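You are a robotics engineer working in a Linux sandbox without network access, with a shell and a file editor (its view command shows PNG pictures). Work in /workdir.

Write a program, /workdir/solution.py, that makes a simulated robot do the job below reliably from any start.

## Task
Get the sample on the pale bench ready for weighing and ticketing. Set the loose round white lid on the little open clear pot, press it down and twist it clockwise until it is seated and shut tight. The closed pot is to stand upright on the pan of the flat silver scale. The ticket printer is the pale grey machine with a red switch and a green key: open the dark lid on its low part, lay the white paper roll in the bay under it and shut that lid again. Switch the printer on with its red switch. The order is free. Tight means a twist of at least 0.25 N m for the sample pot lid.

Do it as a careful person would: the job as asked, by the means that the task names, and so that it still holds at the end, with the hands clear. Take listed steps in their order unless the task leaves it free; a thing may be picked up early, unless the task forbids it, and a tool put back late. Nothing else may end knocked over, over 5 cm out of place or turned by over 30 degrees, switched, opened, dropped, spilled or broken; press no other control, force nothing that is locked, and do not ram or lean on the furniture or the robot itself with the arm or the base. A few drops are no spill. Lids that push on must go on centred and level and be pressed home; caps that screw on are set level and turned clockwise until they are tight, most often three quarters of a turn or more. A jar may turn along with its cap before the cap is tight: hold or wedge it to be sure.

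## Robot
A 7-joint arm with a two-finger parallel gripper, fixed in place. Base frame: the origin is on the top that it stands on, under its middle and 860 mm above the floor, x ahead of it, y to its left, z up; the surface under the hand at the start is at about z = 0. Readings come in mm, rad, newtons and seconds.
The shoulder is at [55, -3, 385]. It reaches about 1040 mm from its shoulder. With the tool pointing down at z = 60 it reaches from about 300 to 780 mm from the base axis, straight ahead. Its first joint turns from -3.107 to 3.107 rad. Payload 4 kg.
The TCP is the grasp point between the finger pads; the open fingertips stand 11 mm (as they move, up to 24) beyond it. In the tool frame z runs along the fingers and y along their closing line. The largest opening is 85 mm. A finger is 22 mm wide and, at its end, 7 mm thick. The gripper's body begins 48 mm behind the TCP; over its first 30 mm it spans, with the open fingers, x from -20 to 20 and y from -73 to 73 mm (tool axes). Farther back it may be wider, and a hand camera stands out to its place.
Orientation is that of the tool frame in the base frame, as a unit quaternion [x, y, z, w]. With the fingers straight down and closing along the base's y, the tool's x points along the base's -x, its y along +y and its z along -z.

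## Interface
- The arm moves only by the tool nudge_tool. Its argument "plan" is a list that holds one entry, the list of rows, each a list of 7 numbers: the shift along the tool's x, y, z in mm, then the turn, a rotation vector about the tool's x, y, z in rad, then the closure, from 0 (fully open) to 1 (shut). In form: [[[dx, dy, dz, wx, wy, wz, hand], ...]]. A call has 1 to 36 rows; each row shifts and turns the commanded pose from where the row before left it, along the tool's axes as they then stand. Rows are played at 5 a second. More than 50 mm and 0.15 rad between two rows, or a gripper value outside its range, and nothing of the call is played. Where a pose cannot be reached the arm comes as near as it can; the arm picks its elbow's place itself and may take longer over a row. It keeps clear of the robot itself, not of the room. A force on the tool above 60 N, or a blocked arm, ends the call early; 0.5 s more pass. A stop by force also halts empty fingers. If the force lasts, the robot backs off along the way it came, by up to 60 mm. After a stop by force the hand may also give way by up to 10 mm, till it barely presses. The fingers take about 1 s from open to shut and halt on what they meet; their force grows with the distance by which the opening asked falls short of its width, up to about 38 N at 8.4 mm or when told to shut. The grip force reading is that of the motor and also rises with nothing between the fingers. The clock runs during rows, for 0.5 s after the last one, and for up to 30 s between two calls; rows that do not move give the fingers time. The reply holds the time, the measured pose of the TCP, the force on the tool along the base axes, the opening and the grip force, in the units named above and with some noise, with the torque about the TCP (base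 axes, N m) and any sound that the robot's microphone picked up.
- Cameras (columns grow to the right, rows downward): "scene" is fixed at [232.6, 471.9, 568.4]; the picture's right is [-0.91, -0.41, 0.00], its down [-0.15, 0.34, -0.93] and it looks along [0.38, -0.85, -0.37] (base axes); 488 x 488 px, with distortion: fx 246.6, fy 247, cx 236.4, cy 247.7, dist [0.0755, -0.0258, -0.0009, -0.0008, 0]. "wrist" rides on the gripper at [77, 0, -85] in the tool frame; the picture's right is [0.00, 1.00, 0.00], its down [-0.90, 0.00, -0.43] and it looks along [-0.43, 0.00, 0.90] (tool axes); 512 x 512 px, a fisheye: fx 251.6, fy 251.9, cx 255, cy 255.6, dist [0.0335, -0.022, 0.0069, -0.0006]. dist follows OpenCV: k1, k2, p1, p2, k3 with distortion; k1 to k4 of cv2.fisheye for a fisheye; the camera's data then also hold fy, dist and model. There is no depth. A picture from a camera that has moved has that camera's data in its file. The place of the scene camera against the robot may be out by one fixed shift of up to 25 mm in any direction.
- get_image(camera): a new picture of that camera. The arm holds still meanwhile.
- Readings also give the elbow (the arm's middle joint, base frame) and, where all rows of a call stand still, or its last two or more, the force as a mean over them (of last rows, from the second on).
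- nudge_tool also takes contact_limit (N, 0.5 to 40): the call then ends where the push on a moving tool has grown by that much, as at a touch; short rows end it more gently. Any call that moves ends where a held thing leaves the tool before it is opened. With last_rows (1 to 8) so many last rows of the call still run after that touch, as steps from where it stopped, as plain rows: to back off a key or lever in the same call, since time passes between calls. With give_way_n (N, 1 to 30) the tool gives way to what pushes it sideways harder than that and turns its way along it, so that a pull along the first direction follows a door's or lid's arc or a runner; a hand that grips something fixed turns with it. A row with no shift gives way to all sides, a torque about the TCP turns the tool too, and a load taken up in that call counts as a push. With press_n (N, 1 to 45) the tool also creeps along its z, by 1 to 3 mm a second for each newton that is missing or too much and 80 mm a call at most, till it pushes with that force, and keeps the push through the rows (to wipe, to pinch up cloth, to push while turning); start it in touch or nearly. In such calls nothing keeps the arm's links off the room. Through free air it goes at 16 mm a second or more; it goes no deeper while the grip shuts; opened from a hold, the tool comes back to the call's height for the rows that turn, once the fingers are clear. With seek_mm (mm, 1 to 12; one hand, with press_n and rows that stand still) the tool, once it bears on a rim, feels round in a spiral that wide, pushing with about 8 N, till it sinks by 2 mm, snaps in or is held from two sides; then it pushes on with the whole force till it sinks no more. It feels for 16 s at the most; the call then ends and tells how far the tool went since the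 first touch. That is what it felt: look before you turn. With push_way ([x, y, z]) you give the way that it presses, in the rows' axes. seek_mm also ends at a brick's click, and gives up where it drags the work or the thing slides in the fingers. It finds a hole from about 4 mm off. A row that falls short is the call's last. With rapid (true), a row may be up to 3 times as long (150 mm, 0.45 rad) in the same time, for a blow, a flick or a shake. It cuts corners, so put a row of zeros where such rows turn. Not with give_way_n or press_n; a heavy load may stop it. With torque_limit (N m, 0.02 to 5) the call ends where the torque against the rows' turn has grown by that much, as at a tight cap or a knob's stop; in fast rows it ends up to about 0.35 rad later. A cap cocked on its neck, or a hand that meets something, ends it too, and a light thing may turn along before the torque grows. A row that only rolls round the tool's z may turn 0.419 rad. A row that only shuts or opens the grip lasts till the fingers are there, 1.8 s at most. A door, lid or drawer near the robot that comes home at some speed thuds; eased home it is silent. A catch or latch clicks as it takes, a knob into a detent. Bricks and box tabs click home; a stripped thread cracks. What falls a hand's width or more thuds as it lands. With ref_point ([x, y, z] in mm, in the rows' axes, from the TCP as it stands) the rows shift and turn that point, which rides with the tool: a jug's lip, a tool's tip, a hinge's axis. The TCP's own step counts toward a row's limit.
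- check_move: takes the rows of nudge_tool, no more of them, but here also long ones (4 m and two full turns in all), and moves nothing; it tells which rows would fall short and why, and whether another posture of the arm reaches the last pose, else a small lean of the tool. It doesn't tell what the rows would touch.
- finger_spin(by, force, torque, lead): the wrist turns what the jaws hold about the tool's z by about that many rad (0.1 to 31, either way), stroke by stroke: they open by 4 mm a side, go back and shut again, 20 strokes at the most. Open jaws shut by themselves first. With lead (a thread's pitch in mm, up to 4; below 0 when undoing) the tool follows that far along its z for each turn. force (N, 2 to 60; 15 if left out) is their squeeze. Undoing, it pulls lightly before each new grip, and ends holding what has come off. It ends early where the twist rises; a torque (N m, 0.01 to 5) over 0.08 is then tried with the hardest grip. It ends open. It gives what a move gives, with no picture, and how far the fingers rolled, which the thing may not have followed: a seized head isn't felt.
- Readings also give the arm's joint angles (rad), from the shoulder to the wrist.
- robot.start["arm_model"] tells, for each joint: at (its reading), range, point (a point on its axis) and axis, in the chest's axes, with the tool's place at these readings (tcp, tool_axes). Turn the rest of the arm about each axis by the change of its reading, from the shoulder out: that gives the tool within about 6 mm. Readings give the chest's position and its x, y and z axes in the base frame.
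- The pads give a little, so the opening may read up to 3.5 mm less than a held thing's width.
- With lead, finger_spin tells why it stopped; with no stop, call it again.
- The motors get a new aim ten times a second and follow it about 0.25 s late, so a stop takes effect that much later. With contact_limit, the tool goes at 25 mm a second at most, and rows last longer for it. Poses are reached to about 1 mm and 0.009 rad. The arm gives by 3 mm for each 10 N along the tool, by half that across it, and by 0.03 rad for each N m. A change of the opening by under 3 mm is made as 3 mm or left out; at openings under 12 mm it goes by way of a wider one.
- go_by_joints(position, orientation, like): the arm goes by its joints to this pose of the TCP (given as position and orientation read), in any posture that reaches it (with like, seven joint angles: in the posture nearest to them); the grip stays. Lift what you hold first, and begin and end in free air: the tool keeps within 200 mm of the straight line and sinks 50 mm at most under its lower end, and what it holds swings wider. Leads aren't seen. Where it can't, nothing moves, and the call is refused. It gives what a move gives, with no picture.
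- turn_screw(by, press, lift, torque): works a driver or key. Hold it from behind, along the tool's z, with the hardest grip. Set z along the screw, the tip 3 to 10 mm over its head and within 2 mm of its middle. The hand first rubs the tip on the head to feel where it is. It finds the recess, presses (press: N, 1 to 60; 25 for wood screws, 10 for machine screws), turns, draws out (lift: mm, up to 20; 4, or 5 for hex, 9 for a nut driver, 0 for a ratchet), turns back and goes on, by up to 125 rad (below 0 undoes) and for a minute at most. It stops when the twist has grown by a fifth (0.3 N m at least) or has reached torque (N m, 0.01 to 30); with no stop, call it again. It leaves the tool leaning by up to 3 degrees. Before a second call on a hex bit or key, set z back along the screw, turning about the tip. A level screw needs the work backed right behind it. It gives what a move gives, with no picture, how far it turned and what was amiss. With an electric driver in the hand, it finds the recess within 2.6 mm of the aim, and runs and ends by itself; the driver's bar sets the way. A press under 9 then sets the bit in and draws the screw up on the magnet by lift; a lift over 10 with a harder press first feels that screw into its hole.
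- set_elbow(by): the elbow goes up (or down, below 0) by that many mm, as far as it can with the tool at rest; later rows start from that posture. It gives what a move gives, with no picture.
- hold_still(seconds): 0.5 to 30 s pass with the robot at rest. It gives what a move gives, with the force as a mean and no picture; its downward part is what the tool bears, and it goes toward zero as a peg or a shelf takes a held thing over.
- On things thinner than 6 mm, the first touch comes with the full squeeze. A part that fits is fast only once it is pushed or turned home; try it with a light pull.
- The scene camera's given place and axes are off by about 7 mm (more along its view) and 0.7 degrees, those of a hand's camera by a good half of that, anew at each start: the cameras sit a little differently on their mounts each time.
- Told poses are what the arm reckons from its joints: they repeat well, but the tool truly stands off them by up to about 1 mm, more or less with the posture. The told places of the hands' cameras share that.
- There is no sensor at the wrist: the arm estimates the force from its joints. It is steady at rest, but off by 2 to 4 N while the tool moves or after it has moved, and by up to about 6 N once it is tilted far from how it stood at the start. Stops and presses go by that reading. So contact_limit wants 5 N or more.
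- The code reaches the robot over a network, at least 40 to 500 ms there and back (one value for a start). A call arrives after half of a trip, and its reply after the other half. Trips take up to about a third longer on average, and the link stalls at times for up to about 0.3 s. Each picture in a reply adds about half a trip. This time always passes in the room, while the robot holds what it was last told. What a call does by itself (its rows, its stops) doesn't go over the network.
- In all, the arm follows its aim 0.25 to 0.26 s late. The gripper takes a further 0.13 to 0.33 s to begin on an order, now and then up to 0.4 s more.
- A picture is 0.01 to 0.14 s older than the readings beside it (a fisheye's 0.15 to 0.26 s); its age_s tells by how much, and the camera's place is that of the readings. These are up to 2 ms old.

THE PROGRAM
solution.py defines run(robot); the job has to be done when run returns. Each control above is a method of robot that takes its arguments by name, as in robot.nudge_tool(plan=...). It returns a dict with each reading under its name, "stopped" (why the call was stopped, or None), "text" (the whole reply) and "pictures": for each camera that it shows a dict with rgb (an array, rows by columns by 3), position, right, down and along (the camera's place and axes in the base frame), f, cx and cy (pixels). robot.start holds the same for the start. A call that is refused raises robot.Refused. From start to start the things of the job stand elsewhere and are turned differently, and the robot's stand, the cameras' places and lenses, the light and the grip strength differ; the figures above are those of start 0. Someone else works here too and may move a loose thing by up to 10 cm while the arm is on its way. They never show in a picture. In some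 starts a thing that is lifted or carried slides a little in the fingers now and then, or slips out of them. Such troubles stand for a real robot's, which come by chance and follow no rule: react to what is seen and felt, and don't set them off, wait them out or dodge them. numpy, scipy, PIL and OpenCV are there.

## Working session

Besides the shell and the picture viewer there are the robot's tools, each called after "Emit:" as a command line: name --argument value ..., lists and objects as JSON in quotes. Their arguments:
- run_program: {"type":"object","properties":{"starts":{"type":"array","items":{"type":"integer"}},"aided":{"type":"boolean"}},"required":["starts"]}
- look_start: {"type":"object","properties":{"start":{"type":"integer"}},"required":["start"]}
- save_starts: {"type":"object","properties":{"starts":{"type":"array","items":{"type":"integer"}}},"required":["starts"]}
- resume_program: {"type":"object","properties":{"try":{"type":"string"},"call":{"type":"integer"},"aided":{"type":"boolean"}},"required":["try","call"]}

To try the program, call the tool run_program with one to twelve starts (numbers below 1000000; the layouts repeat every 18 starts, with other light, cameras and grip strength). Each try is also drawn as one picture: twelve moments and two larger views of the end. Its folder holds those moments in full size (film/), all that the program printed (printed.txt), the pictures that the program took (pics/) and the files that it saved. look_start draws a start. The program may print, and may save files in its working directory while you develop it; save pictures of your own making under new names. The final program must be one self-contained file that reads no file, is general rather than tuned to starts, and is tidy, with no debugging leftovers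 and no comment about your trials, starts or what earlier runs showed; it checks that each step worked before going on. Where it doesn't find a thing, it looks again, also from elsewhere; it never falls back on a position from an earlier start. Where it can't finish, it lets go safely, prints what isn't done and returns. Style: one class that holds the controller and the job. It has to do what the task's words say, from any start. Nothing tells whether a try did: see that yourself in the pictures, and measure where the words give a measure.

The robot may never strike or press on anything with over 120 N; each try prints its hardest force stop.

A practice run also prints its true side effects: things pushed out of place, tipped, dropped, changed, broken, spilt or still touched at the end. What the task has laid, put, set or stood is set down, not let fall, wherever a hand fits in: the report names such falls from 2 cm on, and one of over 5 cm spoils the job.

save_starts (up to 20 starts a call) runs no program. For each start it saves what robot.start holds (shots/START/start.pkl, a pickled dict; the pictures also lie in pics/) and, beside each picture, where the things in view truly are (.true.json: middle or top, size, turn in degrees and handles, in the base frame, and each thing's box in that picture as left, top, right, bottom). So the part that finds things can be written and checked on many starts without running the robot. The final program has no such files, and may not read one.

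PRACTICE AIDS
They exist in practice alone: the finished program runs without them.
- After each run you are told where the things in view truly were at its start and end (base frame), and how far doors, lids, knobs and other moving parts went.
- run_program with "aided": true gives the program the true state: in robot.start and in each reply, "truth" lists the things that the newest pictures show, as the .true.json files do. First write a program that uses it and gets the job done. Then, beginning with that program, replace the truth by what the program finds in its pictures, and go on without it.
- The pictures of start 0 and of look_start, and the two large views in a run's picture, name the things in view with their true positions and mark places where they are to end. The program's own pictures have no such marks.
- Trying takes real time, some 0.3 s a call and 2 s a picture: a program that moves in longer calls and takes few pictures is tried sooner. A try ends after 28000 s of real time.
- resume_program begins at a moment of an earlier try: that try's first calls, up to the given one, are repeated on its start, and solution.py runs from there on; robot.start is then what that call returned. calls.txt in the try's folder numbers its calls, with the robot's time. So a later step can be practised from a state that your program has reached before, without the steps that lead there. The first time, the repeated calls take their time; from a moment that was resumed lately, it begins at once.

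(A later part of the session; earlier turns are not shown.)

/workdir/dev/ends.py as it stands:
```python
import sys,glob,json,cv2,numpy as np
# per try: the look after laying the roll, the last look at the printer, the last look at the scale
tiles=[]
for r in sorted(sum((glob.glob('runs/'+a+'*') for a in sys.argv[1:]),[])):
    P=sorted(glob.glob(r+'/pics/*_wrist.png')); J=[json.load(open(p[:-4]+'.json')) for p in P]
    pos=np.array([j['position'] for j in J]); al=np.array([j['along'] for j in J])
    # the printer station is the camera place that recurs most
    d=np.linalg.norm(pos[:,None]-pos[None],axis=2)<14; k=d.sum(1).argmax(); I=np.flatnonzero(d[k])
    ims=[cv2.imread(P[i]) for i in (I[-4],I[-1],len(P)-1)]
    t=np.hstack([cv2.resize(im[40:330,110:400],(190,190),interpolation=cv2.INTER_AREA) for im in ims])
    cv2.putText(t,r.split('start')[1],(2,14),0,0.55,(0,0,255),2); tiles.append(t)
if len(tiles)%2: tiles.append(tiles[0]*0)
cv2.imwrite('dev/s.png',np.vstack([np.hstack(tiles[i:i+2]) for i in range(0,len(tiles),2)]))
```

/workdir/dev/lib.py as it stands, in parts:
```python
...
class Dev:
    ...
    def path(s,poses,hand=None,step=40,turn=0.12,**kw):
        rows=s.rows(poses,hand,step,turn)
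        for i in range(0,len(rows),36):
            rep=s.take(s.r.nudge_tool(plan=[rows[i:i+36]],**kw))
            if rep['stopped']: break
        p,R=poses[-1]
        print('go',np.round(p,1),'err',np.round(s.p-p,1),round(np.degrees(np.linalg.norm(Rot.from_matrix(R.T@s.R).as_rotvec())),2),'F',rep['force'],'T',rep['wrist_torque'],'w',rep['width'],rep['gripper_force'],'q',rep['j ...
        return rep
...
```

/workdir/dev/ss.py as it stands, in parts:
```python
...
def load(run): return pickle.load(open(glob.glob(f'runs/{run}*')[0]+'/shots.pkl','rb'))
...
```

View /workdir/dev/s.png

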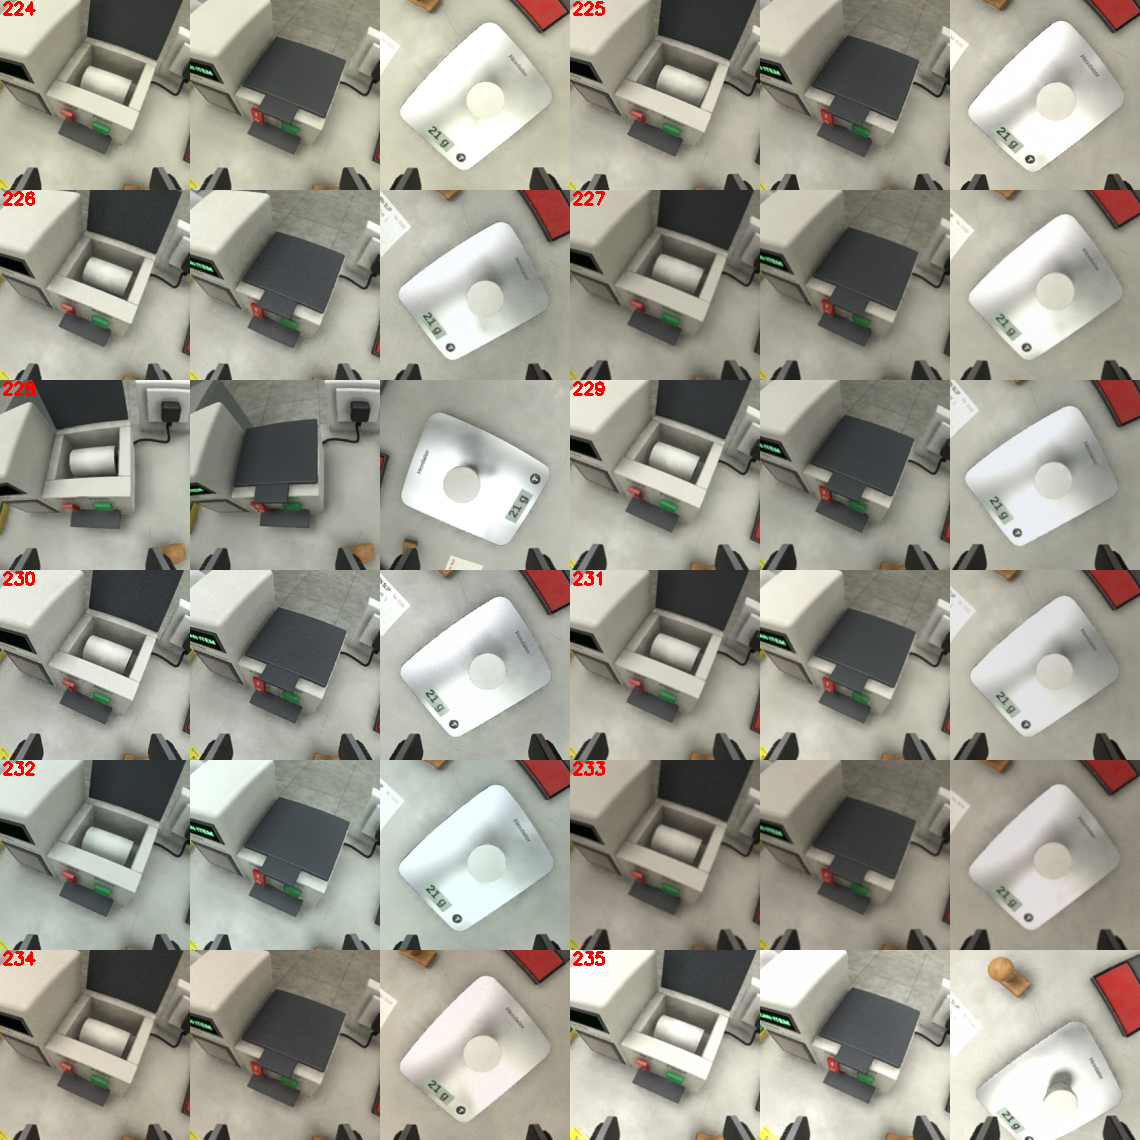

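Emit:
run_program --starts '[236,237,238,239,240,241,242,243,244,245,246,247]'

```text
start 236: the program ran to its end; ended at 391 s after 204 calls; force stops 0; side effects: none; picture: runs/060_start236/film.png
truly, at the start (base frame, mm): sample pot middle [381.0, 85.0, 20.0], turned 97.0 degrees; check scale pan top [360.0, -258.0, 18.0], turned 180.0 degrees; ticket roll lid middle [681.0, -439.0, 110.0], turned to -0.0 degrees (shut 0.0, open 105.0); ticket roll middle [679.0, -1.0, 26.0], turned -173.0 degrees; ticket station power switch middle [713.0, -364.0, 72.0], turned to -8.0 degrees (shut -8.0, open 8.0); copper brown shampoo bottle pump middle [132.0, -496.0, 206.0], slid to -0.0 (shut 0.0, open 8.0); slate blue tester bottle pump middle [260.0, -487.0, 194.0], slid to -0.0 (shut 0.0, open 8.0); white price ticket middle [250.0, -700.0, 457.0], turned -180.0 degrees; sage green hair oil box flap middle [20.0, -478.0, 152.0], turned to -0.0 degrees (shut 0.0, open 160.0); white scalp cream tube middle [215.0, -740.0, 559.0], turned -30.0 degrees; white scalp cream tube middle [144.0, -740.0, 559.0], turned -179.0 degrees; white scalp cream tube middle [290.0, -740.0, 559.0], turned -178.0 degrees; hair oil box flap middle [-65.0, -188.0, 152.0], turned to -0.0 degrees (shut 0.0, open 160.0); slate blue tester bottle middle [260.0, -490.0, 88.0], turned -180.0 degrees; copper brown shampoo bottle middle [130.0, -500.0, 93.0], turned 180.0 degrees; sage green hair oil box flap middle [-70.0, -458.0, 152.0], turned to -0.0 degrees (shut 0.0, open 160.0)
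truly, at the end (base frame, mm): sample pot middle [361.0, -259.0, 38.0], turned 25.0 degrees; check scale pan top [360.0, -258.0, 18.0], turned -180.0 degrees; ticket roll lid middle [682.0, -439.0, 110.0], turned to -0.0 degrees (shut 0.0, open 105.0); ticket station power switch middle [713.0, -364.0, 72.0], turned to 8.0 degrees (shut -8.0, open 8.0); sample pot lid middle [361.0, -259.0, 55.0], turned -137.0 degrees; slate blue tester bottle pump middle [260.0, -487.0, 194.0], slid to -0.0 (shut 0.0, open 8.0); check scale middle [360.0, -240.0, 9.0], turned -180.0 degrees; check scale tare button middle [305.0, -154.0, 19.0], slid to -0.0 (shut 0.0, open 2.0); rubber stamp middle [550.0, -300.0, 39.0], turned -170.0 degrees; copper brown shampoo bottle pump middle [132.0, -496.0, 206.0], slid to -0.0 (shut 0.0, open 8.0); slate blue tester bottle middle [260.0, -490.0, 88.0], turned -180.0 degrees; ink pad middle [430.0, -470.0, 8.0], turned -180.0 degrees; return slip card middle [580.0, -175.0, 0.0], turned -176.0 degrees; copper brown shampoo bottle middle [130.0, -500.0, 93.0], turned 180.0 degrees; green print key middle [658.0, -366.0, 73.0], slid to -0.0 (shut 0.0, open 4.0); sage green hair oil box flap middle [20.0, -478.0, 152.0], turned to -0.0 degrees (shut 0.0, open 160.0)
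truly, parts that move: ticket roll lid turns from 0 (shut) to 105 (open) degrees: -0 at the start, -0 to 105 on the way, -0 at the end; ticket station power switch turns from -8 (shut) to 8 (open) degrees: -8 at the start, -8 to 8 on the way, 8 at the end; copper brown shampoo bottle pump slides from 0 (shut) to 8 (open) mm: -0 at the start, -0 to -0 on the way, -0 at the end; slate blue tester bottle pump slides from 0 (shut) to 8 (open) mm: -0 at the start, -0 to -0 on the way, -0 at the end; sage green hair oil box flap turns from 0 (shut) to 160 (open) degrees: -0 at the start, -0 to -0 on the way, -0 at the end; hair oil box flap turns from 0 (shut) to 160 (open) degrees: -0 at the start, -0 to -0 on the way, -0 at the end; sage green hair oil box flap turns from 0 (shut) to 160 (open) degrees: -0 at the start, -0 to -0 on the way, -0 at the end; plum shampoo box flap turns from 0 (shut) to 160 (open) degrees: -0 at the start, -0 to -0 on the way, -0 at the end
The job is done.

start 237: the program ran to its end; ended at 332 s after 210 calls; force stops 0; side effects: none; picture: runs/060_start237/film.png
truly, at the start (base frame, mm): sample pot middle [275.0, 137.0, 20.0], turned 178.0 degrees; check scale pan top [410.0, -258.0, 18.0], turned 180.0 degrees; ticket roll lid middle [731.0, -439.0, 110.0], turned to -0.0 degrees (shut 0.0, open 105.0); ticket roll middle [783.0, -33.0, 26.0], turned 55.0 degrees; ticket station power switch middle [763.0, -364.0, 72.0], turned to -8.0 degrees (shut -8.0, open 8.0); slate blue tester bottle pump middle [310.0, -487.0, 194.0], slid to -0.0 (shut 0.0, open 8.0); check scale tare button middle [355.0, -154.0, 19.0], slid to -0.0 (shut 0.0, open 2.0)
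truly, at the end (base frame, mm): sample pot middle [411.0, -258.0, 38.0], turned 71.0 degrees; check scale pan top [410.0, -258.0, 18.0], turned 180.0 degrees; ticket roll lid middle [731.0, -439.0, 110.0], turned to -0.0 degrees (shut 0.0, open 105.0); ticket station power switch middle [763.0, -365.0, 72.0], turned to 8.0 degrees (shut -8.0, open 8.0); sample pot lid middle [411.0, -258.0, 55.0], turned -179.0 degrees; slate blue tester bottle pump middle [310.0, -487.0, 194.0], slid to -0.0 (shut 0.0, open 8.0); check scale middle [410.0, -240.0, 9.0], turned 180.0 degrees; check scale tare button middle [355.0, -154.0, 19.0], slid to -0.0 (shut 0.0, open 2.0); copper brown shampoo bottle pump middle [182.0, -497.0, 206.0], slid to -0.0 (shut 0.0, open 8.0); rubber stamp middle [600.0, -300.0, 39.0], turned -170.0 degrees; slate blue tester bottle middle [310.0, -490.0, 88.0], turned 180.0 degrees; ink pad middle [480.0, -470.0, 8.0], turned 180.0 degrees; return slip card middle [630.0, -175.0, 0.0], turned -176.0 degrees; copper brown shampoo bottle middle [180.0, -500.0, 93.0], turned 180.0 degrees; green print key middle [708.0, -366.0, 73.0], slid to -0.0 (shut 0.0, open 4.0); sage green hair oil box flap middle [70.0, -478.0, 152.0], turned to -0.0 degrees (shut 0.0, open 160.0)
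truly, parts that move: ticket roll lid turns from 0 (shut) to 105 (open) degrees: -0 at the start, -0 to 104 on the way, -0 at the end; ticket station power switch turns from -8 (shut) to 8 (open) degrees: -8 at the start, -8 to 8 on the way, 8 at the end; slate blue tester bottle pump slides from 0 (shut) to 8 (open) mm: -0 at the start, -0 to -0 on the way, -0 at the end; check scale tare button slides from 0 (shut) to 2 (open) mm: -0 at the start, -0 to -0 on the way, -0 at the end; plum shampoo box flap turns from 0 (shut) to 160 (open) degrees: -0 at the start, -0 to -0 on the way, -0 at the end; sage green hair oil box flap turns from 0 (shut) to 160 (open) degrees: -0 at the start, -0 to -0 on the way, -0 at the end; copper brown shampoo bottle pump slides from 0 (shut) to 8 (open) mm: -0 at the start, -0 to -0 on the way, -0 at the end; coral body wash bottle pump slides from 0 (shut) to 8 (open) mm: -0 at the start, -0 to -0 on the way, -0 at the end
Setback: the roll slipped out of the fingers.
The job is done.

start 238: the program ran to its end; ended at 388 s after 215 calls; force stops 0; side effects: none; picture: runs/060_start238/film.png
truly, at the start (base frame, mm): sample pot middle [346.0, 10.0, 20.0], turned -87.0 degrees; check scale pan top [360.0, -258.0, 18.0], turned 180.0 degrees; ticket roll lid middle [681.0, -439.0, 110.0], turned to -0.0 degrees (shut 0.0, open 105.0); ticket roll middle [618.0, 111.0, 26.0], turned -103.0 degrees; ticket station power switch middle [713.0, -364.0, 72.0], turned to -8.0 degrees (shut -8.0, open 8.0)
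truly, at the end (base frame, mm): sample pot middle [360.0, -259.0, 38.0], turned -178.0 degrees; check scale pan top [360.0, -258.0, 18.0], turned 180.0 degrees; ticket roll lid middle [681.0, -439.0, 110.0], turned to -0.0 degrees (shut 0.0, open 105.0); ticket station power switch middle [713.0, -364.0, 72.0], turned to 8.0 degrees (shut -8.0, open 8.0); sample pot lid middle [360.0, -259.0, 55.0], turned -169.0 degrees; slate blue tester bottle pump middle [260.0, -487.0, 194.0], slid to -0.0 (shut 0.0, open 8.0); check scale middle [360.0, -240.0, 9.0], turned 180.0 degrees; check scale tare button middle [305.0, -154.0, 19.0], slid to -0.0 (shut 0.0, open 2.0); rubber stamp middle [550.0, -300.0, 39.0], turned -170.0 degrees; copper brown shampoo bottle pump middle [132.0, -497.0, 206.0], slid to -0.0 (shut 0.0, open 8.0); slate blue tester bottle middle [260.0, -490.0, 88.0], turned 180.0 degrees; ink pad middle [430.0, -470.0, 8.0], turned 180.0 degrees; return slip card middle [580.0, -175.0, 0.0], turned -176.0 degrees; copper brown shampoo bottle middle [130.0, -500.0, 93.0], turned 180.0 degrees; green print key middle [658.0, -365.0, 73.0], slid to -0.0 (shut 0.0, open 4.0); price ticket station plug middle [540.0, -558.0, 85.0], turned 180.0 degrees
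truly, parts that move: ticket roll lid turns from 0 (shut) to 105 (open) degrees: -0 at the start, -0 to 105 on the way, -0 at the end; ticket station power switch turns from -8 (shut) to 8 (open) degrees: -8 at the start, -8 to 8 on the way, 8 at the end; check scale tare button slides from 0 (shut) to 2 (open) mm: -0 at the start, -0 to -0 on the way, -0 at the end; slate blue tester bottle pump slides from 0 (shut) to 8 (open) mm: -0 at the start, -0 to -0 on the way, -0 at the end; green print key slides from 0 (shut) to 4 (open) mm: -0 at the start, -0 to -0 on the way, -0 at the end; copper brown shampoo bottle pump slides from 0 (shut) to 8 (open) mm: -0 at the start, -0 to -0 on the way, -0 at the end; sage green hair oil box flap turns from 0 (shut) to 160 (open) degrees: -0 at the start, -0 to -0 on the way, -0 at the end; sage green hair oil box flap turns from 0 (shut) to 160 (open) degrees: -0 at the start, -0 to -0 on the way, -0 at the end
The job is done.

start 239: the program ran to its end; ended at 370 s after 198 calls; force stops 0; side effects: none; picture: runs/060_start239/film.png
truly, at the start (base frame, mm): sample pot middle [421.0, -77.0, 20.0], turned -110.0 degrees; check scale pan top [410.0, -258.0, 18.0], turned 180.0 degrees; ticket roll lid middle [731.0, -439.0, 110.0], turned to -0.0 degrees (shut 0.0, open 105.0); ticket roll middle [893.0, -10.0, 26.0], turned -74.0 degrees; ticket station power switch middle [763.0, -364.0, 72.0], turned to -8.0 degrees (shut -8.0, open 8.0); slate blue tester bottle pump middle [310.0, -487.0, 194.0], slid to -0.0 (shut 0.0, open 8.0); check scale middle [410.0, -240.0, 9.0], turned 180.0 degrees; copper brown shampoo bottle pump middle [182.0, -497.0, 206.0], slid to -0.0 (shut 0.0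, open 8.0); check scale tare button middle [355.0, -154.0, 19.0], slid to -0.0 (shut 0.0, open 2.0); slate blue tester bottle middle [310.0, -490.0, 88.0], turned 180.0 degrees; rubber stamp middle [600.0, -300.0, 39.0], turned -170.0 degrees
truly, at the end (base frame, mm): sample pot middle [410.0, -258.0, 38.0], turned 148.0 degrees; check scale pan top [410.0, -258.0, 18.0], turned 180.0 degrees; ticket roll lid middle [731.0, -439.0, 110.0], turned to -0.0 degrees (shut 0.0, open 105.0); sample pot lid middle [410.0, -258.0, 55.0], turned 169.0 degrees; slate blue tester bottle pump middle [310.0, -487.0, 194.0], slid to -0.0 (shut 0.0, open 8.0); check scale middle [410.0, -240.0, 9.0], turned 180.0 degrees; check scale tare button middle [355.0, -154.0, 19.0], slid to -0.0 (shut 0.0, open 2.0); rubber stamp middle [600.0, -300.0, 39.0], turned -170.0 degrees; copper brown shampoo bottle pump middle [182.0, -497.0, 206.0], slid to -0.0 (shut 0.0, open 8.0); slate blue tester bottle middle [310.0, -490.0, 88.0], turned 180.0 degrees; ink pad middle [480.0, -470.0, 8.0], turned 180.0 degrees; return slip card middle [630.0, -175.0, 0.0], turned -176.0 degrees; copper brown shampoo bottle middle [180.0, -500.0, 93.0], turned 180.0 degrees; green print key middle [708.0, -366.0, 73.0], slid to -0.0 (shut 0.0, open 4.0); price ticket station plug middle [590.0, -558.0, 85.0], turned 180.0 degrees; sage green hair oil box flap middle [70.0, -478.0, 152.0], turned to -0.0 degrees (shut 0.0, open 160.0)
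truly, parts that move: ticket roll lid turns from 0 (shut) to 105 (open) degrees: -0 at the start, -0 to 103.3 on the way, -0 at the end; ticket station power switch turns from -8 (shut) to 8 (open) degrees: -8 at the start, -8 to 8 on the way, 8 at the end; slate blue tester bottle pump slides from 0 (shut) to 8 (open) mm: -0 at the start, -0 to -0 on the way, -0 at the end; copper brown shampoo bottle pump slides from 0 (shut) to 8 (open) mm: -0 at the start, -0 to -0 on the way, -0 at the end; check scale tare button slides from 0 (shut) to 2 (open) mm: -0 at the start, -0 to -0 on the way, -0 at the end; plum shampoo box flap turns from 0 (shut) to 160 (open) degrees: -0 at the start, -0 to -0 on the way, -0 at the end; sage green hair oil box flap turns from 0 (shut) to 160 (open) degrees: -0 at the start, -0 to -0 on the way, -0 at the end; sage green hair oil box flap turns from 0 (shut) to 160 (open) degrees: -0 at the start, -0 to -0 on the way, -0 at the end
The job is done.

start 240: the program ran to its end; ended at 358 s after 198 calls; force stops 0; side effects: none; picture: runs/060_start240/film.png
truly, at the start (base frame, mm): sample pot middle [403.0, -67.0, 20.0], turned -116.0 degrees; check scale pan top [360.0, -258.0, 18.0], turned 180.0 degrees; ticket roll lid middle [681.0, -439.0, 110.0], turned to -0.0 degrees (shut 0.0, open 105.0); ticket roll middle [737.0, 87.0, 26.0], turned 117.0 degrees; slate blue tester bottle pump middle [260.0, -487.0, 194.0], slid to -0.0 (shut 0.0, open 8.0); copper brown shampoo bottle pump middle [132.0, -497.0, 206.0], slid to -0.0 (shut 0.0, open 8.0); white price ticket middle [250.0, -700.0, 457.0], turned 180.0 degrees; white scalp cream tube middle [215.0, -740.0, 559.0], turned -30.0 degrees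; sage green hair oil box flap middle [20.0, -478.0, 152.0], turned to -0.0 degrees (shut 0.0, open 160.0); slate blue tester bottle middle [260.0, -490.0, 88.0], turned 180.0 degrees; copper brown shampoo bottle middle [130.0, -500.0, 93.0], turned 180.0 degrees; sage green hair oil box flap middle [-70.0, -458.0, 152.0], turned to -0.0 degrees (shut 0.0, open 160.0); sage green hair oil box middle [20.0, -480.0, 76.0], turned 174.0 degrees
truly, at the end (base frame, mm): sample pot middle [358.0, -257.0, 38.0], turned 150.0 degrees; check scale pan top [360.0, -258.0, 18.0], turned 180.0 degrees; ticket roll lid middle [681.0, -439.0, 110.0], turned to -0.0 degrees (shut 0.0, open 105.0); sample pot lid middle [358.0, -257.0, 55.0], turned 180.0 degrees; slate blue tester bottle pump middle [260.0, -487.0, 194.0], slid to -0.0 (shut 0.0, open 8.0); check scale middle [360.0, -240.0, 9.0], turned 180.0 degrees; check scale tare button middle [305.0, -154.0, 19.0], slid to -0.0 (shut 0.0, open 2.0); copper brown shampoo bottle pump middle [132.0, -497.0, 206.0], slid to -0.0 (shut 0.0, open 8.0); rubber stamp middle [550.0, -300.0, 39.0], turned -170.0 degrees; slate blue tester bottle middle [260.0, -490.0, 88.0], turned 180.0 degrees; ink pad middle [430.0, -470.0, 8.0], turned 180.0 degrees; return slip card middle [580.0, -175.0, 0.0], turned -176.0 degrees; copper brown shampoo bottle middle [130.0, -500.0, 93.0], turned 180.0 degrees; green print key middle [658.0, -366.0, 73.0], slid to -0.0 (shut 0.0, open 4.0); sage green hair oil box flap middle [20.0, -478.0, 152.0], turned to -0.0 degrees (shut 0.0, open 160.0); hair oil box flap middle [-65.0, -188.0, 152.0], turned to -0.0 degrees (shut 0.0, open 160.0)
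truly, parts that move: ticket roll lid turns from 0 (shut) to 105 (open) degrees: -0 at the start, -0 to 103.7 on the way, -0 at the end; slate blue tester bottle pump slides from 0 (shut) to 8 (open) mm: -0 at the start, -0 to -0 on the way, -0 at the end; copper brown shampoo bottle pump slides from 0 (shut) to 8 (open) mm: -0 at the start, -0 to -0 on the way, -0 at the end; sage green hair oil box flap turns from 0 (shut) to 160 (open) degrees: -0 at the start, -0 to -0 on the way, -0 at the end; sage green hair oil box flap turns from 0 (shut) to 160 (open) degrees: -0 at the start, -0 to -0 on the way, -0 at the end; coral body wash bottle pump slides from 0 (shut) to 8 (open) mm: -0 at the start, -0 to -0 on the way, -0 at the end; plum shampoo box flap turns from 0 (shut) to 160 (open) degrees: -0 at the start, -0 to -0 on the way, -0 at the end; green print key slides from 0 (shut) to 4 (open) mm: -0 at the start, -0 to -0 on the way, -0 at the end
The job is done.

start 241: the program ran to its end; ended at 374 s after 219 calls; force stops 0; side effects: none; picture: runs/060_start241/film.png
truly, at the start (base frame, mm): sample pot middle [277.0, 140.0, 20.0], turned -86.0 degrees; check scale pan top [360.0, -258.0, 18.0], turned 180.0 degrees; ticket roll lid middle [681.0, -439.0, 110.0], turned to -0.0 degrees (shut 0.0, open 105.0); ticket roll middle [683.0, -23.0, 26.0], turned 53.0 degrees; ticket station power switch middle [713.0, -364.0, 72.0], turned to -8.0 degrees (shut -8.0, open 8.0); slate blue tester bottle pump middle [260.0, -487.0, 194.0], slid to -0.0 (shut 0.0, open 8.0); check scale middle [360.0, -240.0, 9.0], turned 180.0 degrees; check scale tare button middle [305.0, -154.0, 19.0], slid to -0.0 (shut 0.0, open 2.0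)
truly, at the end (base frame, mm): sample pot middle [361.0, -258.0, 38.0], turned 172.0 degrees; check scale pan top [360.0, -258.0, 18.0], turned -180.0 degrees; ticket roll lid middle [681.0, -439.0, 110.0], turned to -0.0 degrees (shut 0.0, open 105.0); ticket station power switch middle [713.0, -364.0, 72.0], turned to 8.0 degrees (shut -8.0, open 8.0); sample pot lid middle [361.0, -258.0, 55.0], turned -172.0 degrees; slate blue tester bottle pump middle [260.0, -487.0, 194.0], slid to -0.0 (shut 0.0, open 8.0); check scale middle [360.0, -240.0, 9.0], turned -180.0 degrees; check scale tare button middle [305.0, -154.0, 19.0], slid to -0.0 (shut 0.0, open 2.0); rubber stamp middle [550.0, -300.0, 39.0], turned -170.0 degrees; copper brown shampoo bottle pump middle [132.0, -496.0, 206.0], slid to -0.0 (shut 0.0, open 8.0); slate blue tester bottle middle [260.0, -490.0, 88.0], turned -180.0 degrees; ink pad middle [430.0, -470.0, 8.0], turned -180.0 degrees; return slip card middle [580.0, -175.0, 0.0], turned -176.0 degrees; copper brown shampoo bottle middle [130.0, -500.0, 93.0], turned 180.0 degrees; green print key middle [658.0, -365.0, 73.0], slid to -0.0 (shut 0.0, open 4.0); price ticket station plug middle [540.0, -558.0, 85.0], turned 180.0 degrees
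truly, parts that move: ticket roll lid turns from 0 (shut) to 105 (open) degrees: -0 at the start, -0 to 105 on the way, -0 at the end; ticket station power switch turns from -8 (shut) to 8 (open) degrees: -8 at the start, -8 to 8 on the way, 8 at the end; slate blue tester bottle pump slides from 0 (shut) to 8 (open) mm: -0 at the start, -0 to -0 on the way, -0 at the end; check scale tare button slides from 0 (shut) to 2 (open) mm: -0 at the start, -0 to -0 on the way, -0 at the end; sage green hair oil box flap turns from 0 (shut) to 160 (open) degrees: -0 at the start, -0 to -0 on the way, -0 at the end; copper brown shampoo bottle pump slides from 0 (shut) to 8 (open) mm: -0 at the start, -0 to -0 on the way, -0 at the end; hair mask flip lid turns from 0 (shut) to 150 (open) degrees: -0 at the start, -0 to -0 on the way, -0 at the end; sage green hair oil box flap turns from 0 (shut) to 160 (open) degrees: -0 at the start, -0 to -0 on the way, -0 at the end
The job is done.

start 242: the program ran to its end; ended at 459 s after 254 calls; force stops 0; side effects: none; picture: runs/060_start242/film.png
truly, at the start (base frame, mm): sample pot middle [366.0, 394.0, 20.0], turned 122.0 degrees; check scale pan top [437.0, 1.0, 18.0], turned -135.0 degrees; ticket roll lid middle [792.0, 101.0, 110.0], turned to -0.0 degrees (shut 0.0, open 105.0); ticket roll middle [639.0, 445.0, 26.0], turned -106.0 degrees; ticket station power switch middle [762.0, 176.0, 72.0], turned to -8.0 degrees (shut -8.0, open 8.0); slate blue tester bottle pump middle [528.0, -231.0, 194.0], slid to -0.0 (shut 0.0, open 8.0); check scale middle [424.0, 14.0, 9.0], turned -135.0 degrees; check scale tare button middle [325.0, 36.0, 19.0], slid to -0.0 (shut 0.0, open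 2.0); rubber stamp middle [601.0, 106.0, 39.0], turned -125.0 degrees
truly, at the end (base frame, mm): sample pot middle [438.0, 2.0, 38.0], turned 11.0 degrees; check scale pan top [437.0, 1.0, 18.0], turned -135.0 degrees; ticket roll lid middle [792.0, 101.0, 110.0], turned to -0.0 degrees (shut 0.0, open 105.0); ticket station power switch middle [762.0, 176.0, 72.0], turned to 8.0 degrees (shut -8.0, open 8.0); sample pot lid middle [438.0, 2.0, 55.0], turned -132.0 degrees; slate blue tester bottle pump middle [528.0, -231.0, 194.0], slid to -0.0 (shut 0.0, open 8.0); check scale middle [424.0, 14.0, 9.0], turned -135.0 degrees; check scale tare button middle [325.0, 36.0, 19.0], slid to -0.0 (shut 0.0, open 2.0); rubber stamp middle [601.0, 106.0, 39.0], turned -125.0 degrees; copper brown shampoo bottle pump middle [444.0, -328.0, 206.0], slid to -0.0 (shut 0.0, open 8.0); slate blue tester bottle middle [530.0, -233.0, 88.0], turned -135.0 degrees; ink pad middle [636.0, -99.0, 8.0], turned -135.0 degrees; return slip card middle [534.0, 216.0, 0.0], turned -131.0 degrees; copper brown shampoo bottle middle [445.0, -332.0, 93.0], turned -135.0 degrees; green print key middle [724.0, 136.0, 73.0], slid to -0.0 (shut 0.0, open 4.0); price ticket station plug middle [776.0, -84.0, 85.0], turned -135.0 degrees
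truly, parts that move: ticket roll lid turns from 0 (shut) to 105 (open) degrees: -0 at the start, -0 to 103.8 on the way, -0 at the end; ticket station power switch turns from -8 (shut) to 8 (open) degrees: -8 at the start, -8 to 8 on the way, 8 at the end; slate blue tester bottle pump slides from 0 (shut) to 8 (open) mm: -0 at the start, -0 to -0 on the way, -0 at the end; check scale tare button slides from 0 (shut) to 2 (open) mm: -0 at the start, -0 to -0 on the way, -0 at the end; green print key slides from 0 (shut) to 4 (open) mm: -0 at the start, -0 to -0 on the way, -0 at the end; copper brown shampoo bottle pump slides from 0 (shut) to 8 (open) mm: -0 at the start, -0 to -0 on the way, -0 at the end; sage green hair oil box flap turns from 0 (shut) to 160 (open) degrees: -0 at the start, -0 to -0 on the way, -0 at the end; sage green hair oil box flap turns from 0 (shut) to 160 (open) degrees: -0 at the start, -0 to -0 on the way, -0 at the end
The job is done.

start 243: the program ran to its end; ended at 397 s after 211 calls; force stops 0; side effects: ticket roll was let fall 2 cm into its place; picture: runs/060_start243/film.png
truly, at the start (base frame, mm): sample pot middle [168.0, -250.0, 20.0], turned 99.0 degrees; check scale pan top [72.0, -508.0, 18.0], turned 135.0 degrees; ticket roll lid middle [172.0, -863.0, 110.0], turned to -0.0 degrees (shut 0.0, open 105.0); ticket roll middle [625.0, -576.0, 26.0], turned 15.0 degrees; slate blue tester bottle pump middle [-160.0, -599.0, 194.0], slid to -0.0 (shut 0.0, open 8.0); copper brown shampoo bottle pump middle [-258.0, -515.0, 206.0], slid to -0.0 (shut 0.0, open 8.0); slate blue tester bottle middle [-163.0, -601.0, 88.0], turned 135.0 degrees; sage green hair oil box flap middle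 [-324.0, -423.0, 152.0], turned to -0.0 degrees (shut 0.0, open 160.0); copper brown shampoo bottle middle [-262.0, -516.0, 93.0], turned 135.0 degrees; check scale middle [85.0, -495.0, 9.0], turned 135.0 degrees; check scale tare button middle [107.0, -395.0, 19.0], slid to -0.0 (shut 0.0, open 2.0); hair oil box flap middle [-179.0, -158.0, 152.0], turned to -0.0 degrees (shut 0.0, open 160.0); white price ticket middle [-318.0, -742.0, 457.0], turned 135.0 degrees; navy hair mask tube middle [-269.0, -269.0, 104.0], turned 147.0 degrees; sage green hair oil box flap middle [-374.0, -345.0, 152.0], turned to -0.0 degrees (shut 0.0, open 160.0); sage green hair oil box middle [-325.0, -424.0, 76.0], turned 129.0 degrees
truly, at the end (base frame, mm): sample pot middle [71.0, -507.0, 38.0], turned 25.0 degrees; check scale pan top [72.0, -508.0, 18.0], turned 135.0 degrees; ticket roll lid middle [171.0, -863.0, 110.0], turned to -0.0 degrees (shut 0.0, open 105.0); sample pot lid middle [71.0, -507.0, 55.0], turned 158.0 degrees; slate blue tester bottle pump middle [-160.0, -599.0, 194.0], slid to -0.0 (shut 0.0, open 8.0); check scale middle [85.0, -495.0, 9.0], turned 135.0 degrees; check scale tare button middle [107.0, -395.0, 19.0], slid to -0.0 (shut 0.0, open 2.0); rubber stamp middle [177.0, -672.0, 39.0], turned 145.0 degrees; copper brown shampoo bottle pump middle [-258.0, -515.0, 206.0], slid to -0.0 (shut 0.0, open 8.0); slate blue tester bottle middle [-163.0, -601.0, 88.0], turned 135.0 degrees; ink pad middle [-28.0, -707.0, 8.0], turned 135.0 degrees; return slip card middle [286.0, -605.0, 0.0], turned 139.0 degrees; copper brown shampoo bottle middle [-262.0, -516.0, 93.0], turned 135.0 degrees; green print key middle [207.0, -794.0, 73.0], slid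 to -0.0 (shut 0.0, open 4.0); hair oil box flap middle [-179.0, -158.0, 152.0], turned to -0.0 degrees (shut 0.0, open 160.0); price ticket station plug middle [-13.0, -847.0, 85.0], turned 135.0 degrees
truly, parts that move: ticket roll lid turns from 0 (shut) to 105 (open) degrees: -0 at the start, -0 to 104.7 on the way, -0 at the end; slate blue tester bottle pump slides from 0 (shut) to 8 (open) mm: -0 at the start, -0 to -0 on the way, -0 at the end; copper brown shampoo bottle pump slides from 0 (shut) to 8 (open) mm: -0 at the start, -0 to -0 on the way, -0 at the end; sage green hair oil box flap turns from 0 (shut) to 160 (open) degrees: -0 at the start, -0 to -0 on the way, -0 at the end; check scale tare button slides from 0 (shut) to 2 (open) mm: -0 at the start, -0 to -0 on the way, -0 at the end; hair oil box flap turns from 0 (shut) to 160 (open) degrees: -0 at the start, -0 to -0 on the way, -0 at the end; sage green hair oil box flap turns from 0 (shut) to 160 (open) degrees: -0 at the start, -0 to -0 on the way, -0 at the end; ticket station power switch turns from -8 (shut) to 8 (open) degrees: -8 at the start, -8 to 8 on the way, 8 at the end
The job is done.

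start 244: the program ran to its end; ended at 372 s after 228 calls; force stops 0; side effects: none; picture: runs/060_start244/film.png
truly, at the start (base frame, mm): sample pot middle [182.0, 226.0, 20.0], turned 133.0 degrees; check scale pan top [437.0, 72.0, 18.0], turned -135.0 degrees; ticket roll lid middle [792.0, 172.0, 110.0], turned to -0.0 degrees (shut 0.0, open 105.0); ticket roll middle [432.0, 612.0, 26.0], turned -153.0 degrees; ticket station power switch middle [762.0, 247.0, 72.0], turned to -8.0 degrees (shut -8.0, open 8.0)
truly, at the end (base frame, mm): sample pot middle [438.0, 71.0, 38.0], turned 39.0 degrees; check scale pan top [437.0, 72.0, 18.0], turned -135.0 degrees; ticket roll lid middle [792.0, 172.0, 110.0], turned to -0.0 degrees (shut 0.0, open 105.0); ticket station power switch middle [762.0, 247.0, 72.0], turned to 8.0 degrees (shut -8.0, open 8.0); sample pot lid middle [438.0, 71.0, 55.0], turned -124.0 degrees; slate blue tester bottle pump middle [528.0, -160.0, 194.0], slid to -0.0 (shut 0.0, open 8.0); check scale middle [424.0, 85.0, 9.0], turned -135.0 degrees; check scale tare button middle [325.0, 107.0, 19.0], slid to -0.0 (shut 0.0, open 2.0); rubber stamp middle [601.0, 177.0, 39.0], turned -125.0 degrees; copper brown shampoo bottle pump middle [444.0, -258.0, 206.0], slid to -0.0 (shut 0.0, open 8.0); slate blue tester bottle middle [530.0, -163.0, 88.0], turned -135.0 degrees; ink pad middle [636.0, -28.0, 8.0], turned -135.0 degrees; return slip card middle [534.0, 286.0, 0.0], turned -131.0 degrees; copper brown shampoo bottle middle [446.0, -262.0, 93.0], turned -135.0 degrees; green print key middle [724.0, 207.0, 73.0], slid to -0.0 (shut 0.0, open 4.0); price ticket station plug middle [776.0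, -13.0, 85.0], turned -135.0 degrees
truly, parts that move: ticket roll lid turns from 0 (shut) to 105 (open) degrees: -0 at the start, -0 to 103.9 on the way, -0 at the end; ticket station power switch turns from -8 (shut) to 8 (open) degrees: -8 at the start, -8 to 8 on the way, 8 at the end; check scale tare button slides from 0 (shut) to 2 (open) mm: -0 at the start, -0 to -0 on the way, -0 at the end; green print key slides from 0 (shut) to 4 (open) mm: -0 at the start, -0 to -0 on the way, -0 at the end; slate blue tester bottle pump slides from 0 (shut) to 8 (open) mm: -0 at the start, -0 to -0 on the way, -0 at the end; copper brown shampoo bottle pump slides from 0 (shut) to 8 (open) mm: -0 at the start, -0 to -0 on the way, -0 at the end; scalp cream flip lid turns from 0 (shut) to 150 (open) degrees: -0 at the start, -0 to -0 on the way, -0 at the end; sage green hair oil box flap turns from 0 (shut) to 160 (open) degrees: -0 at the start, -0 to -0 on the way, -0 at the end
Setback: the roll slipped out of the fingers.
The job is done.

start 245: the program ran to its end; ended at 391 s after 189 calls; force stops 0; side effects: none; picture: runs/060_start245/film.png
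truly, at the start (base frame, mm): sample pot middle [437.0, -51.0, 20.0], turned 146.0 degrees; check scale pan top [360.0, -258.0, 18.0], turned 180.0 degrees; ticket roll lid middle [681.0, -439.0, 110.0], turned to -0.0 degrees (shut 0.0, open 105.0); ticket roll middle [670.0, 62.0, 26.0], turned -110.0 degrees; ticket station power switch middle [713.0, -364.0, 72.0], turned to -8.0 degrees (shut -8.0, open 8.0)
truly, at the end (base frame, mm): sample pot middle [361.0, -258.0, 38.0], turned 38.0 degrees; check scale pan top [360.0, -258.0, 18.0], turned 180.0 degrees; ticket roll lid middle [681.0, -439.0, 110.0], turned to -0.0 degrees (shut 0.0, open 105.0); sample pot lid middle [361.0, -258.0, 55.0], turned 167.0 degrees; slate blue tester bottle pump middle [260.0, -487.0, 194.0], slid to -0.0 (shut 0.0, open 8.0); check scale middle [360.0, -240.0, 9.0], turned 180.0 degrees; check scale tare button middle [305.0, -154.0, 19.0], slid to -0.0 (shut 0.0, open 2.0); rubber stamp middle [550.0, -300.0, 39.0], turned -170.0 degrees; copper brown shampoo bottle pump middle [132.0, -497.0, 206.0], slid to -0.0 (shut 0.0, open 8.0); slate blue tester bottle middle [260.0, -490.0, 88.0], turned 180.0 degrees; ink pad middle [430.0, -470.0, 8.0], turned 180.0 degrees; return slip card middle [580.0, -175.0, 0.0], turned -176.0 degrees; copper brown shampoo bottle middle [130.0, -500.0, 93.0], turned 180.0 degrees; green print key middle [658.0, -365.0, 73.0], slid to -0.0 (shut 0.0, open 4.0); price ticket station plug middle [540.0, -558.0, 85.0], turned 180.0 degrees; sage green hair oil box flap middle [20.0, -478.0, 152.0], turned to -0.0 degrees (shut 0.0, open 160.0)
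truly, parts that move: ticket roll lid turns from 0 (shut) to 105 (open) degrees: -0 at the start, -0 to 103.8 on the way, -0 at the end; ticket station power switch turns from -8 (shut) to 8 (open) degrees: -8 at the start, -8 to 8 on the way, 8 at the end; sage green hair oil box flap turns from 0 (shut) to 160 (open) degrees: -0 at the start, -0 to -0 on the way, -0 at the end; sage green hair oil box flap turns from 0 (shut) to 160 (open) degrees: -0 at the start, -0 to -0 on the way, -0 at the end; copper brown shampoo bottle pump slides from 0 (shut) to 8 (open) mm: -0 at the start, -0 to -0 on the way, -0 at the end; hair oil box flap turns from 0 (shut) to 160 (open) degrees: -0 at the start, -0 to -0 on the way, -0 at the end; plum shampoo box flap turns from 0 (shut) to 160 (open) degrees: -0 at the start, -0 to -0 on the way, -0 at the end; slate blue tester bottle pump slides from 0 (shut) to 8 (open) mm: -0 at the start, -0 to -0 on the way, -0 at the end
The job is done.

start 246: the program ran to its end; ended at 413 s after 199 calls; force stops 0; side effects: none; picture: runs/060_start246/film.png
truly, at the start (base frame, mm): sample pot middle [694.0, -13.0, 20.0], turned 120.0 degrees; check scale pan top [540.0, 258.0, 18.0], turned 0.0 degrees; ticket roll lid middle [219.0, 439.0, 110.0], turned to -0.0 degrees (shut 0.0, open 105.0); ticket roll middle [322.0, -61.0, 26.0], turned 171.0 degrees; ticket station power switch middle [187.0, 364.0, 72.0], turned to -8.0 degrees (shut -8.0, open 8.0); slate blue tester bottle pump middle [640.0, 487.0, 194.0], slid to -0.0 (shut 0.0, open 8.0)
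truly, at the end (base frame, mm): sample pot middle [539.0, 257.0, 38.0], turned 43.0 degrees; check scale pan top [540.0, 258.0, 18.0], turned 0.0 degrees; ticket roll lid middle [218.0, 439.0, 110.0], turned to -0.0 degrees (shut 0.0, open 105.0); ticket station power switch middle [187.0, 364.0, 72.0], turned to 8.0 degrees (shut -8.0, open 8.0); sample pot lid middle [539.0, 257.0, 55.0], turned 15.0 degrees; check scale middle [540.0, 240.0, 9.0], turned 0.0 degrees; slate blue tester bottle pump middle [640.0, 487.0, 194.0], slid to -0.0 (shut 0.0, open 8.0); check scale tare button middle [595.0, 154.0, 19.0], slid to -0.0 (shut 0.0, open 2.0); rubber stamp middle [350.0, 300.0, 39.0], turned 10.0 degrees; slate blue tester bottle middle [640.0, 490.0, 88.0], turned 0.0 degrees; return slip card middle [320.0, 175.0, 0.0], turned 4.0 degrees; copper brown shampoo bottle pump middle [768.0, 496.0, 206.0], slid to -0.0 (shut 0.0, open 8.0); ink pad middle [470.0, 470.0, 8.0], turned 0.0 degrees; green print key middle [242.0, 366.0, 73.0], slid to -0.0 (shut 0.0, open 4.0); price ticket station plug middle [360.0, 558.0, 85.0], turned 0.0 degrees; copper brown shampoo bottle middle [770.0, 500.0, 93.0], turned 0.0 degrees
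truly, parts that move: ticket roll lid turns from 0 (shut) to 105 (open) degrees: -0 at the start, -0 to 105 on the way, -0 at the end; ticket station power switch turns from -8 (shut) to 8 (open) degrees: -8 at the start, -8 to 8 on the way, 8 at the end; slate blue tester bottle pump slides from 0 (shut) to 8 (open) mm: -0 at the start, -0 to -0 on the way, -0 at the end; green print key slides from 0 (shut) to 4 (open) mm: -0 at the start, -0 to -0 on the way, -0 at the end; spray bottle trigger turns from 0 (shut) to 20 (open) degrees: -0 at the start, -0 to -0 on the way, -0 at the end; check scale tare button slides from 0 (shut) to 2 (open) mm: -0 at the start, -0 to -0 on the way, -0 at the end; copper brown shampoo bottle pump slides from 0 (shut) to 8 (open) mm: -0 at the start, -0 to -0 on the way, -0 at the end; hair oil box flap turns from 0 (shut) to 160 (open) degrees: -0 at the start, -0 to -0 on the way, -0 at the end
The job is done.

start 247: the program ran to its end; ended at 462 s after 217 calls; force stops 0; side effects: none; picture: runs/060_start247/film.png
truly, at the start (base frame, mm): sample pot middle [244.0, 149.0, 20.0], turned 87.0 degrees; check scale pan top [437.0, 72.0, 18.0], turned -135.0 degrees; ticket roll lid middle [792.0, 172.0, 110.0], turned to -0.0 degrees (shut 0.0, open 105.0); ticket roll middle [573.0, 488.0, 26.0], turned -6.0 degrees; ticket station power switch middle [762.0, 247.0, 72.0], turned to -8.0 degrees (shut -8.0, open 8.0)
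truly, at the end (base frame, mm): sample pot middle [436.0, 72.0, 38.0], turned 44.0 degrees; check scale pan top [437.0, 72.0, 18.0], turned -135.0 degrees; ticket roll lid middle [792.0, 172.0, 110.0], turned to -0.0 degrees (shut 0.0, open 105.0); ticket station power switch middle [762.0, 247.0, 72.0], turned to 8.0 degrees (shut -8.0, open 8.0); sample pot lid middle [436.0, 72.0, 55.0], turned -78.0 degrees; slate blue tester bottle pump middle [528.0, -160.0, 194.0], slid to -0.0 (shut 0.0, open 8.0); check scale middle [424.0, 85.0, 9.0], turned -135.0 degrees; check scale tare button middle [325.0, 107.0, 19.0], slid to -0.0 (shut 0.0, open 2.0); copper brown shampoo bottle pump middle [444.0, -258.0, 206.0], slid to -0.0 (shut 0.0, open 8.0); rubber stamp middle [601.0, 177.0, 39.0], turned -125.0 degrees; slate blue tester bottle middle [530.0, -163.0, 88.0], turned -135.0 degrees; ink pad middle [636.0, -28.0, 8.0], turned -135.0 degrees; return slip card middle [534.0, 286.0, 0.0], turned -131.0 degrees; copper brown shampoo bottle middle [446.0, -262.0, 93.0], turned -135.0 degrees; green print key middle [723.0, 207.0, 73.0], slid to -0.0 (shut 0.0, open 4.0); price ticket station plug middle [776.0, -13.0, 85.0], turned -135.0 degrees
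truly, parts that move: ticket roll lid turns from 0 (shut) to 105 (open) degrees: -0 at the start, -0 to 104.9 on the way, -0 at the end; ticket station power switch turns from -8 (shut) to 8 (open) degrees: -8 at the start, -8 to 8 on the way, 8 at the end; check scale tare button slides from 0 (shut) to 2 (open) mm: -0 at the start, -0 to -0 on the way, -0 at the end; green print key slides from 0 (shut) to 4 (open) mm: -0 at the start, -0 to -0 on the way, -0 at the end; slate blue tester bottle pump slides from 0 (shut) to 8 (open) mm: -0 at the start, -0 to -0 on the way, -0 at the end; copper brown shampoo bottle pump slides from 0 (shut) to 8 (open) mm: -0 at the start, -0 to -0 on the way, -0 at the end; sage green hair oil box flap turns from 0 (shut) to 160 (open) degrees: -0 at the start, -0 to -0 on the way, -0 at the end; sage green hair oil box flap turns from 0 (shut) to 160 (open) degrees: -0 at the start, -0 to -0 on the way, -0 at the end
The job is done.
```

```bash
cd /workdir && python3 dev/ends.py 060 && cat runs/060_start237/printed.txt; tail -n 45 runs/060_start236/calls.txt | cut -c1-230 | head -30
```

```text
Setback: the roll slipped out of the fingers.
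The job is done.
160 319.9 s nudge_tool
161 321.2 s nudge_tool
162 322.1 s nudge_tool
163 323.0 s nudge_tool
164 325.4 s set_elbow
165 331.9 s nudge_tool
166 333.8 s set_elbow
167 334.8 s nudge_tool
168 335.8 s nudge_tool
169 336.1 s get_image
170 338.1 s nudge_tool
171 339.1 s nudge_tool
172 340.0 s nudge_tool
173 340.9 s nudge_tool
174 343.5 s nudge_tool
175 346.8 s nudge_tool
176 347.9 s nudge_tool
177 349.1 s nudge_tool
178 350.2 s nudge_tool
179 353.0 s nudge_tool
180 354.1 s nudge_tool
181 355.2 s nudge_tool
182 356.1 s nudge_tool
183 358.4 s nudge_tool
184 359.3 s nudge_tool
185 360.2 s nudge_tool
186 360.4 s get_image
187 363.2 s nudge_tool
188 364.1 s nudge_tool
189 365.1 s nudge_tool
```

View /workdir/dev/s.png

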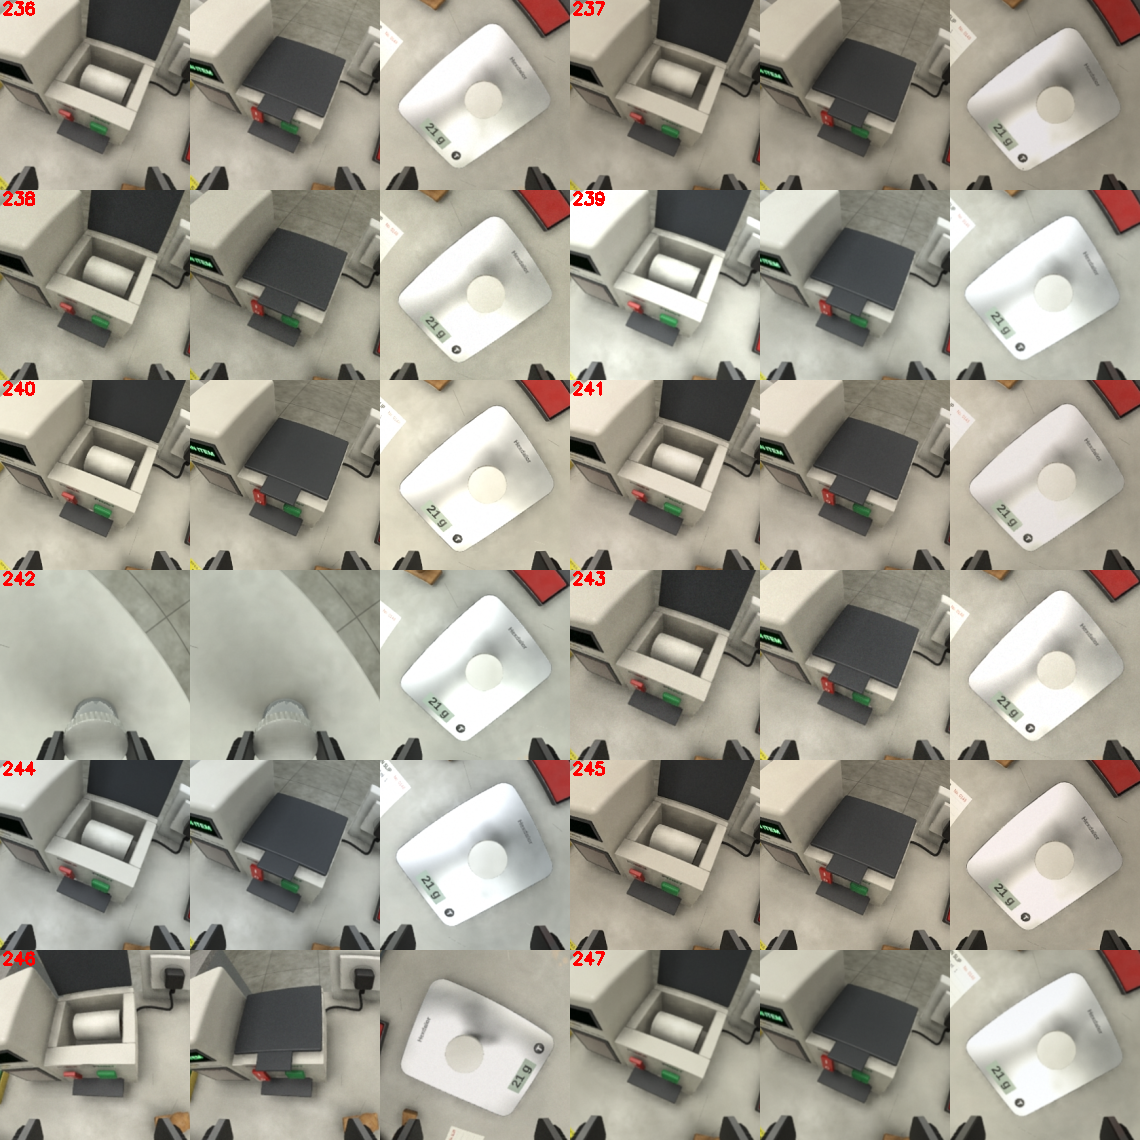

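```bash
cd /workdir && cat > dev/_t.py <<'E'
import glob,json,cv2,numpy as np,os
r='runs/060_start242'
P=sorted(glob.glob(r+'/pics/*_wrist.png'))[12:]
T=[]
for p in P:
    j=json.load(open(p[:-4]+'.json')); print(os.path.basename(p)[:3],np.round(j['position'],1))
    t=cv2.resize(cv2.imread(p)[20:420,56:456],(200,200),interpolation=cv2.INTER_AREA); cv2.putText(t,os.path.basename(p)[:3],(2,14),0,.5,(0,0,255),2); T.append(t)
while len(T)%7: T.append(T[0]*0)
cv2.imwrite('dev/s.png',np.vstack([np.hstack(T[i:i+7]) for i in range(0,len(T),7)]))
E
python3 dev/_t.py
```

```text
070 [652.8 173.4 309.7]
085 [652.5 173.8 309.6]
091 [605.4 392.5 218.2]
101 [560.9 232.8 164.6]
112 [650.9 174.  309.6]
129 [651.2 172.8 310.2]
134 [652.  172.9 309.9]
148 [651.7 173.3 310. ]
157 [359.8 274.9 203.7]
162 [320.1 281.3 108.5]
168 [353.1 394.  156.2]
175 [289.3 390.5 148.3]
179 [290.2 389.4 148.2]
185 [288.9 390.8 148.3]
191 [288.7 389.1 148.1]
197 [290.  391.1 148.2]
203 [288.7 389.4 148.1]
209 [289.1 388.1 148.1]
215 [351.8 393.5 156.3]
222 [290.1 390.9 147.5]
229 [292.3 391.1 148. ]
235 [290.1 391.3 148.8]
241 [289.9 390.  143.1]
254 [350.5 429.3 247.4]
273 [484.3  20.2 274.8]
277 [392.8 427.6 216.9]
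292 [482.3  15.9 274.8]
```

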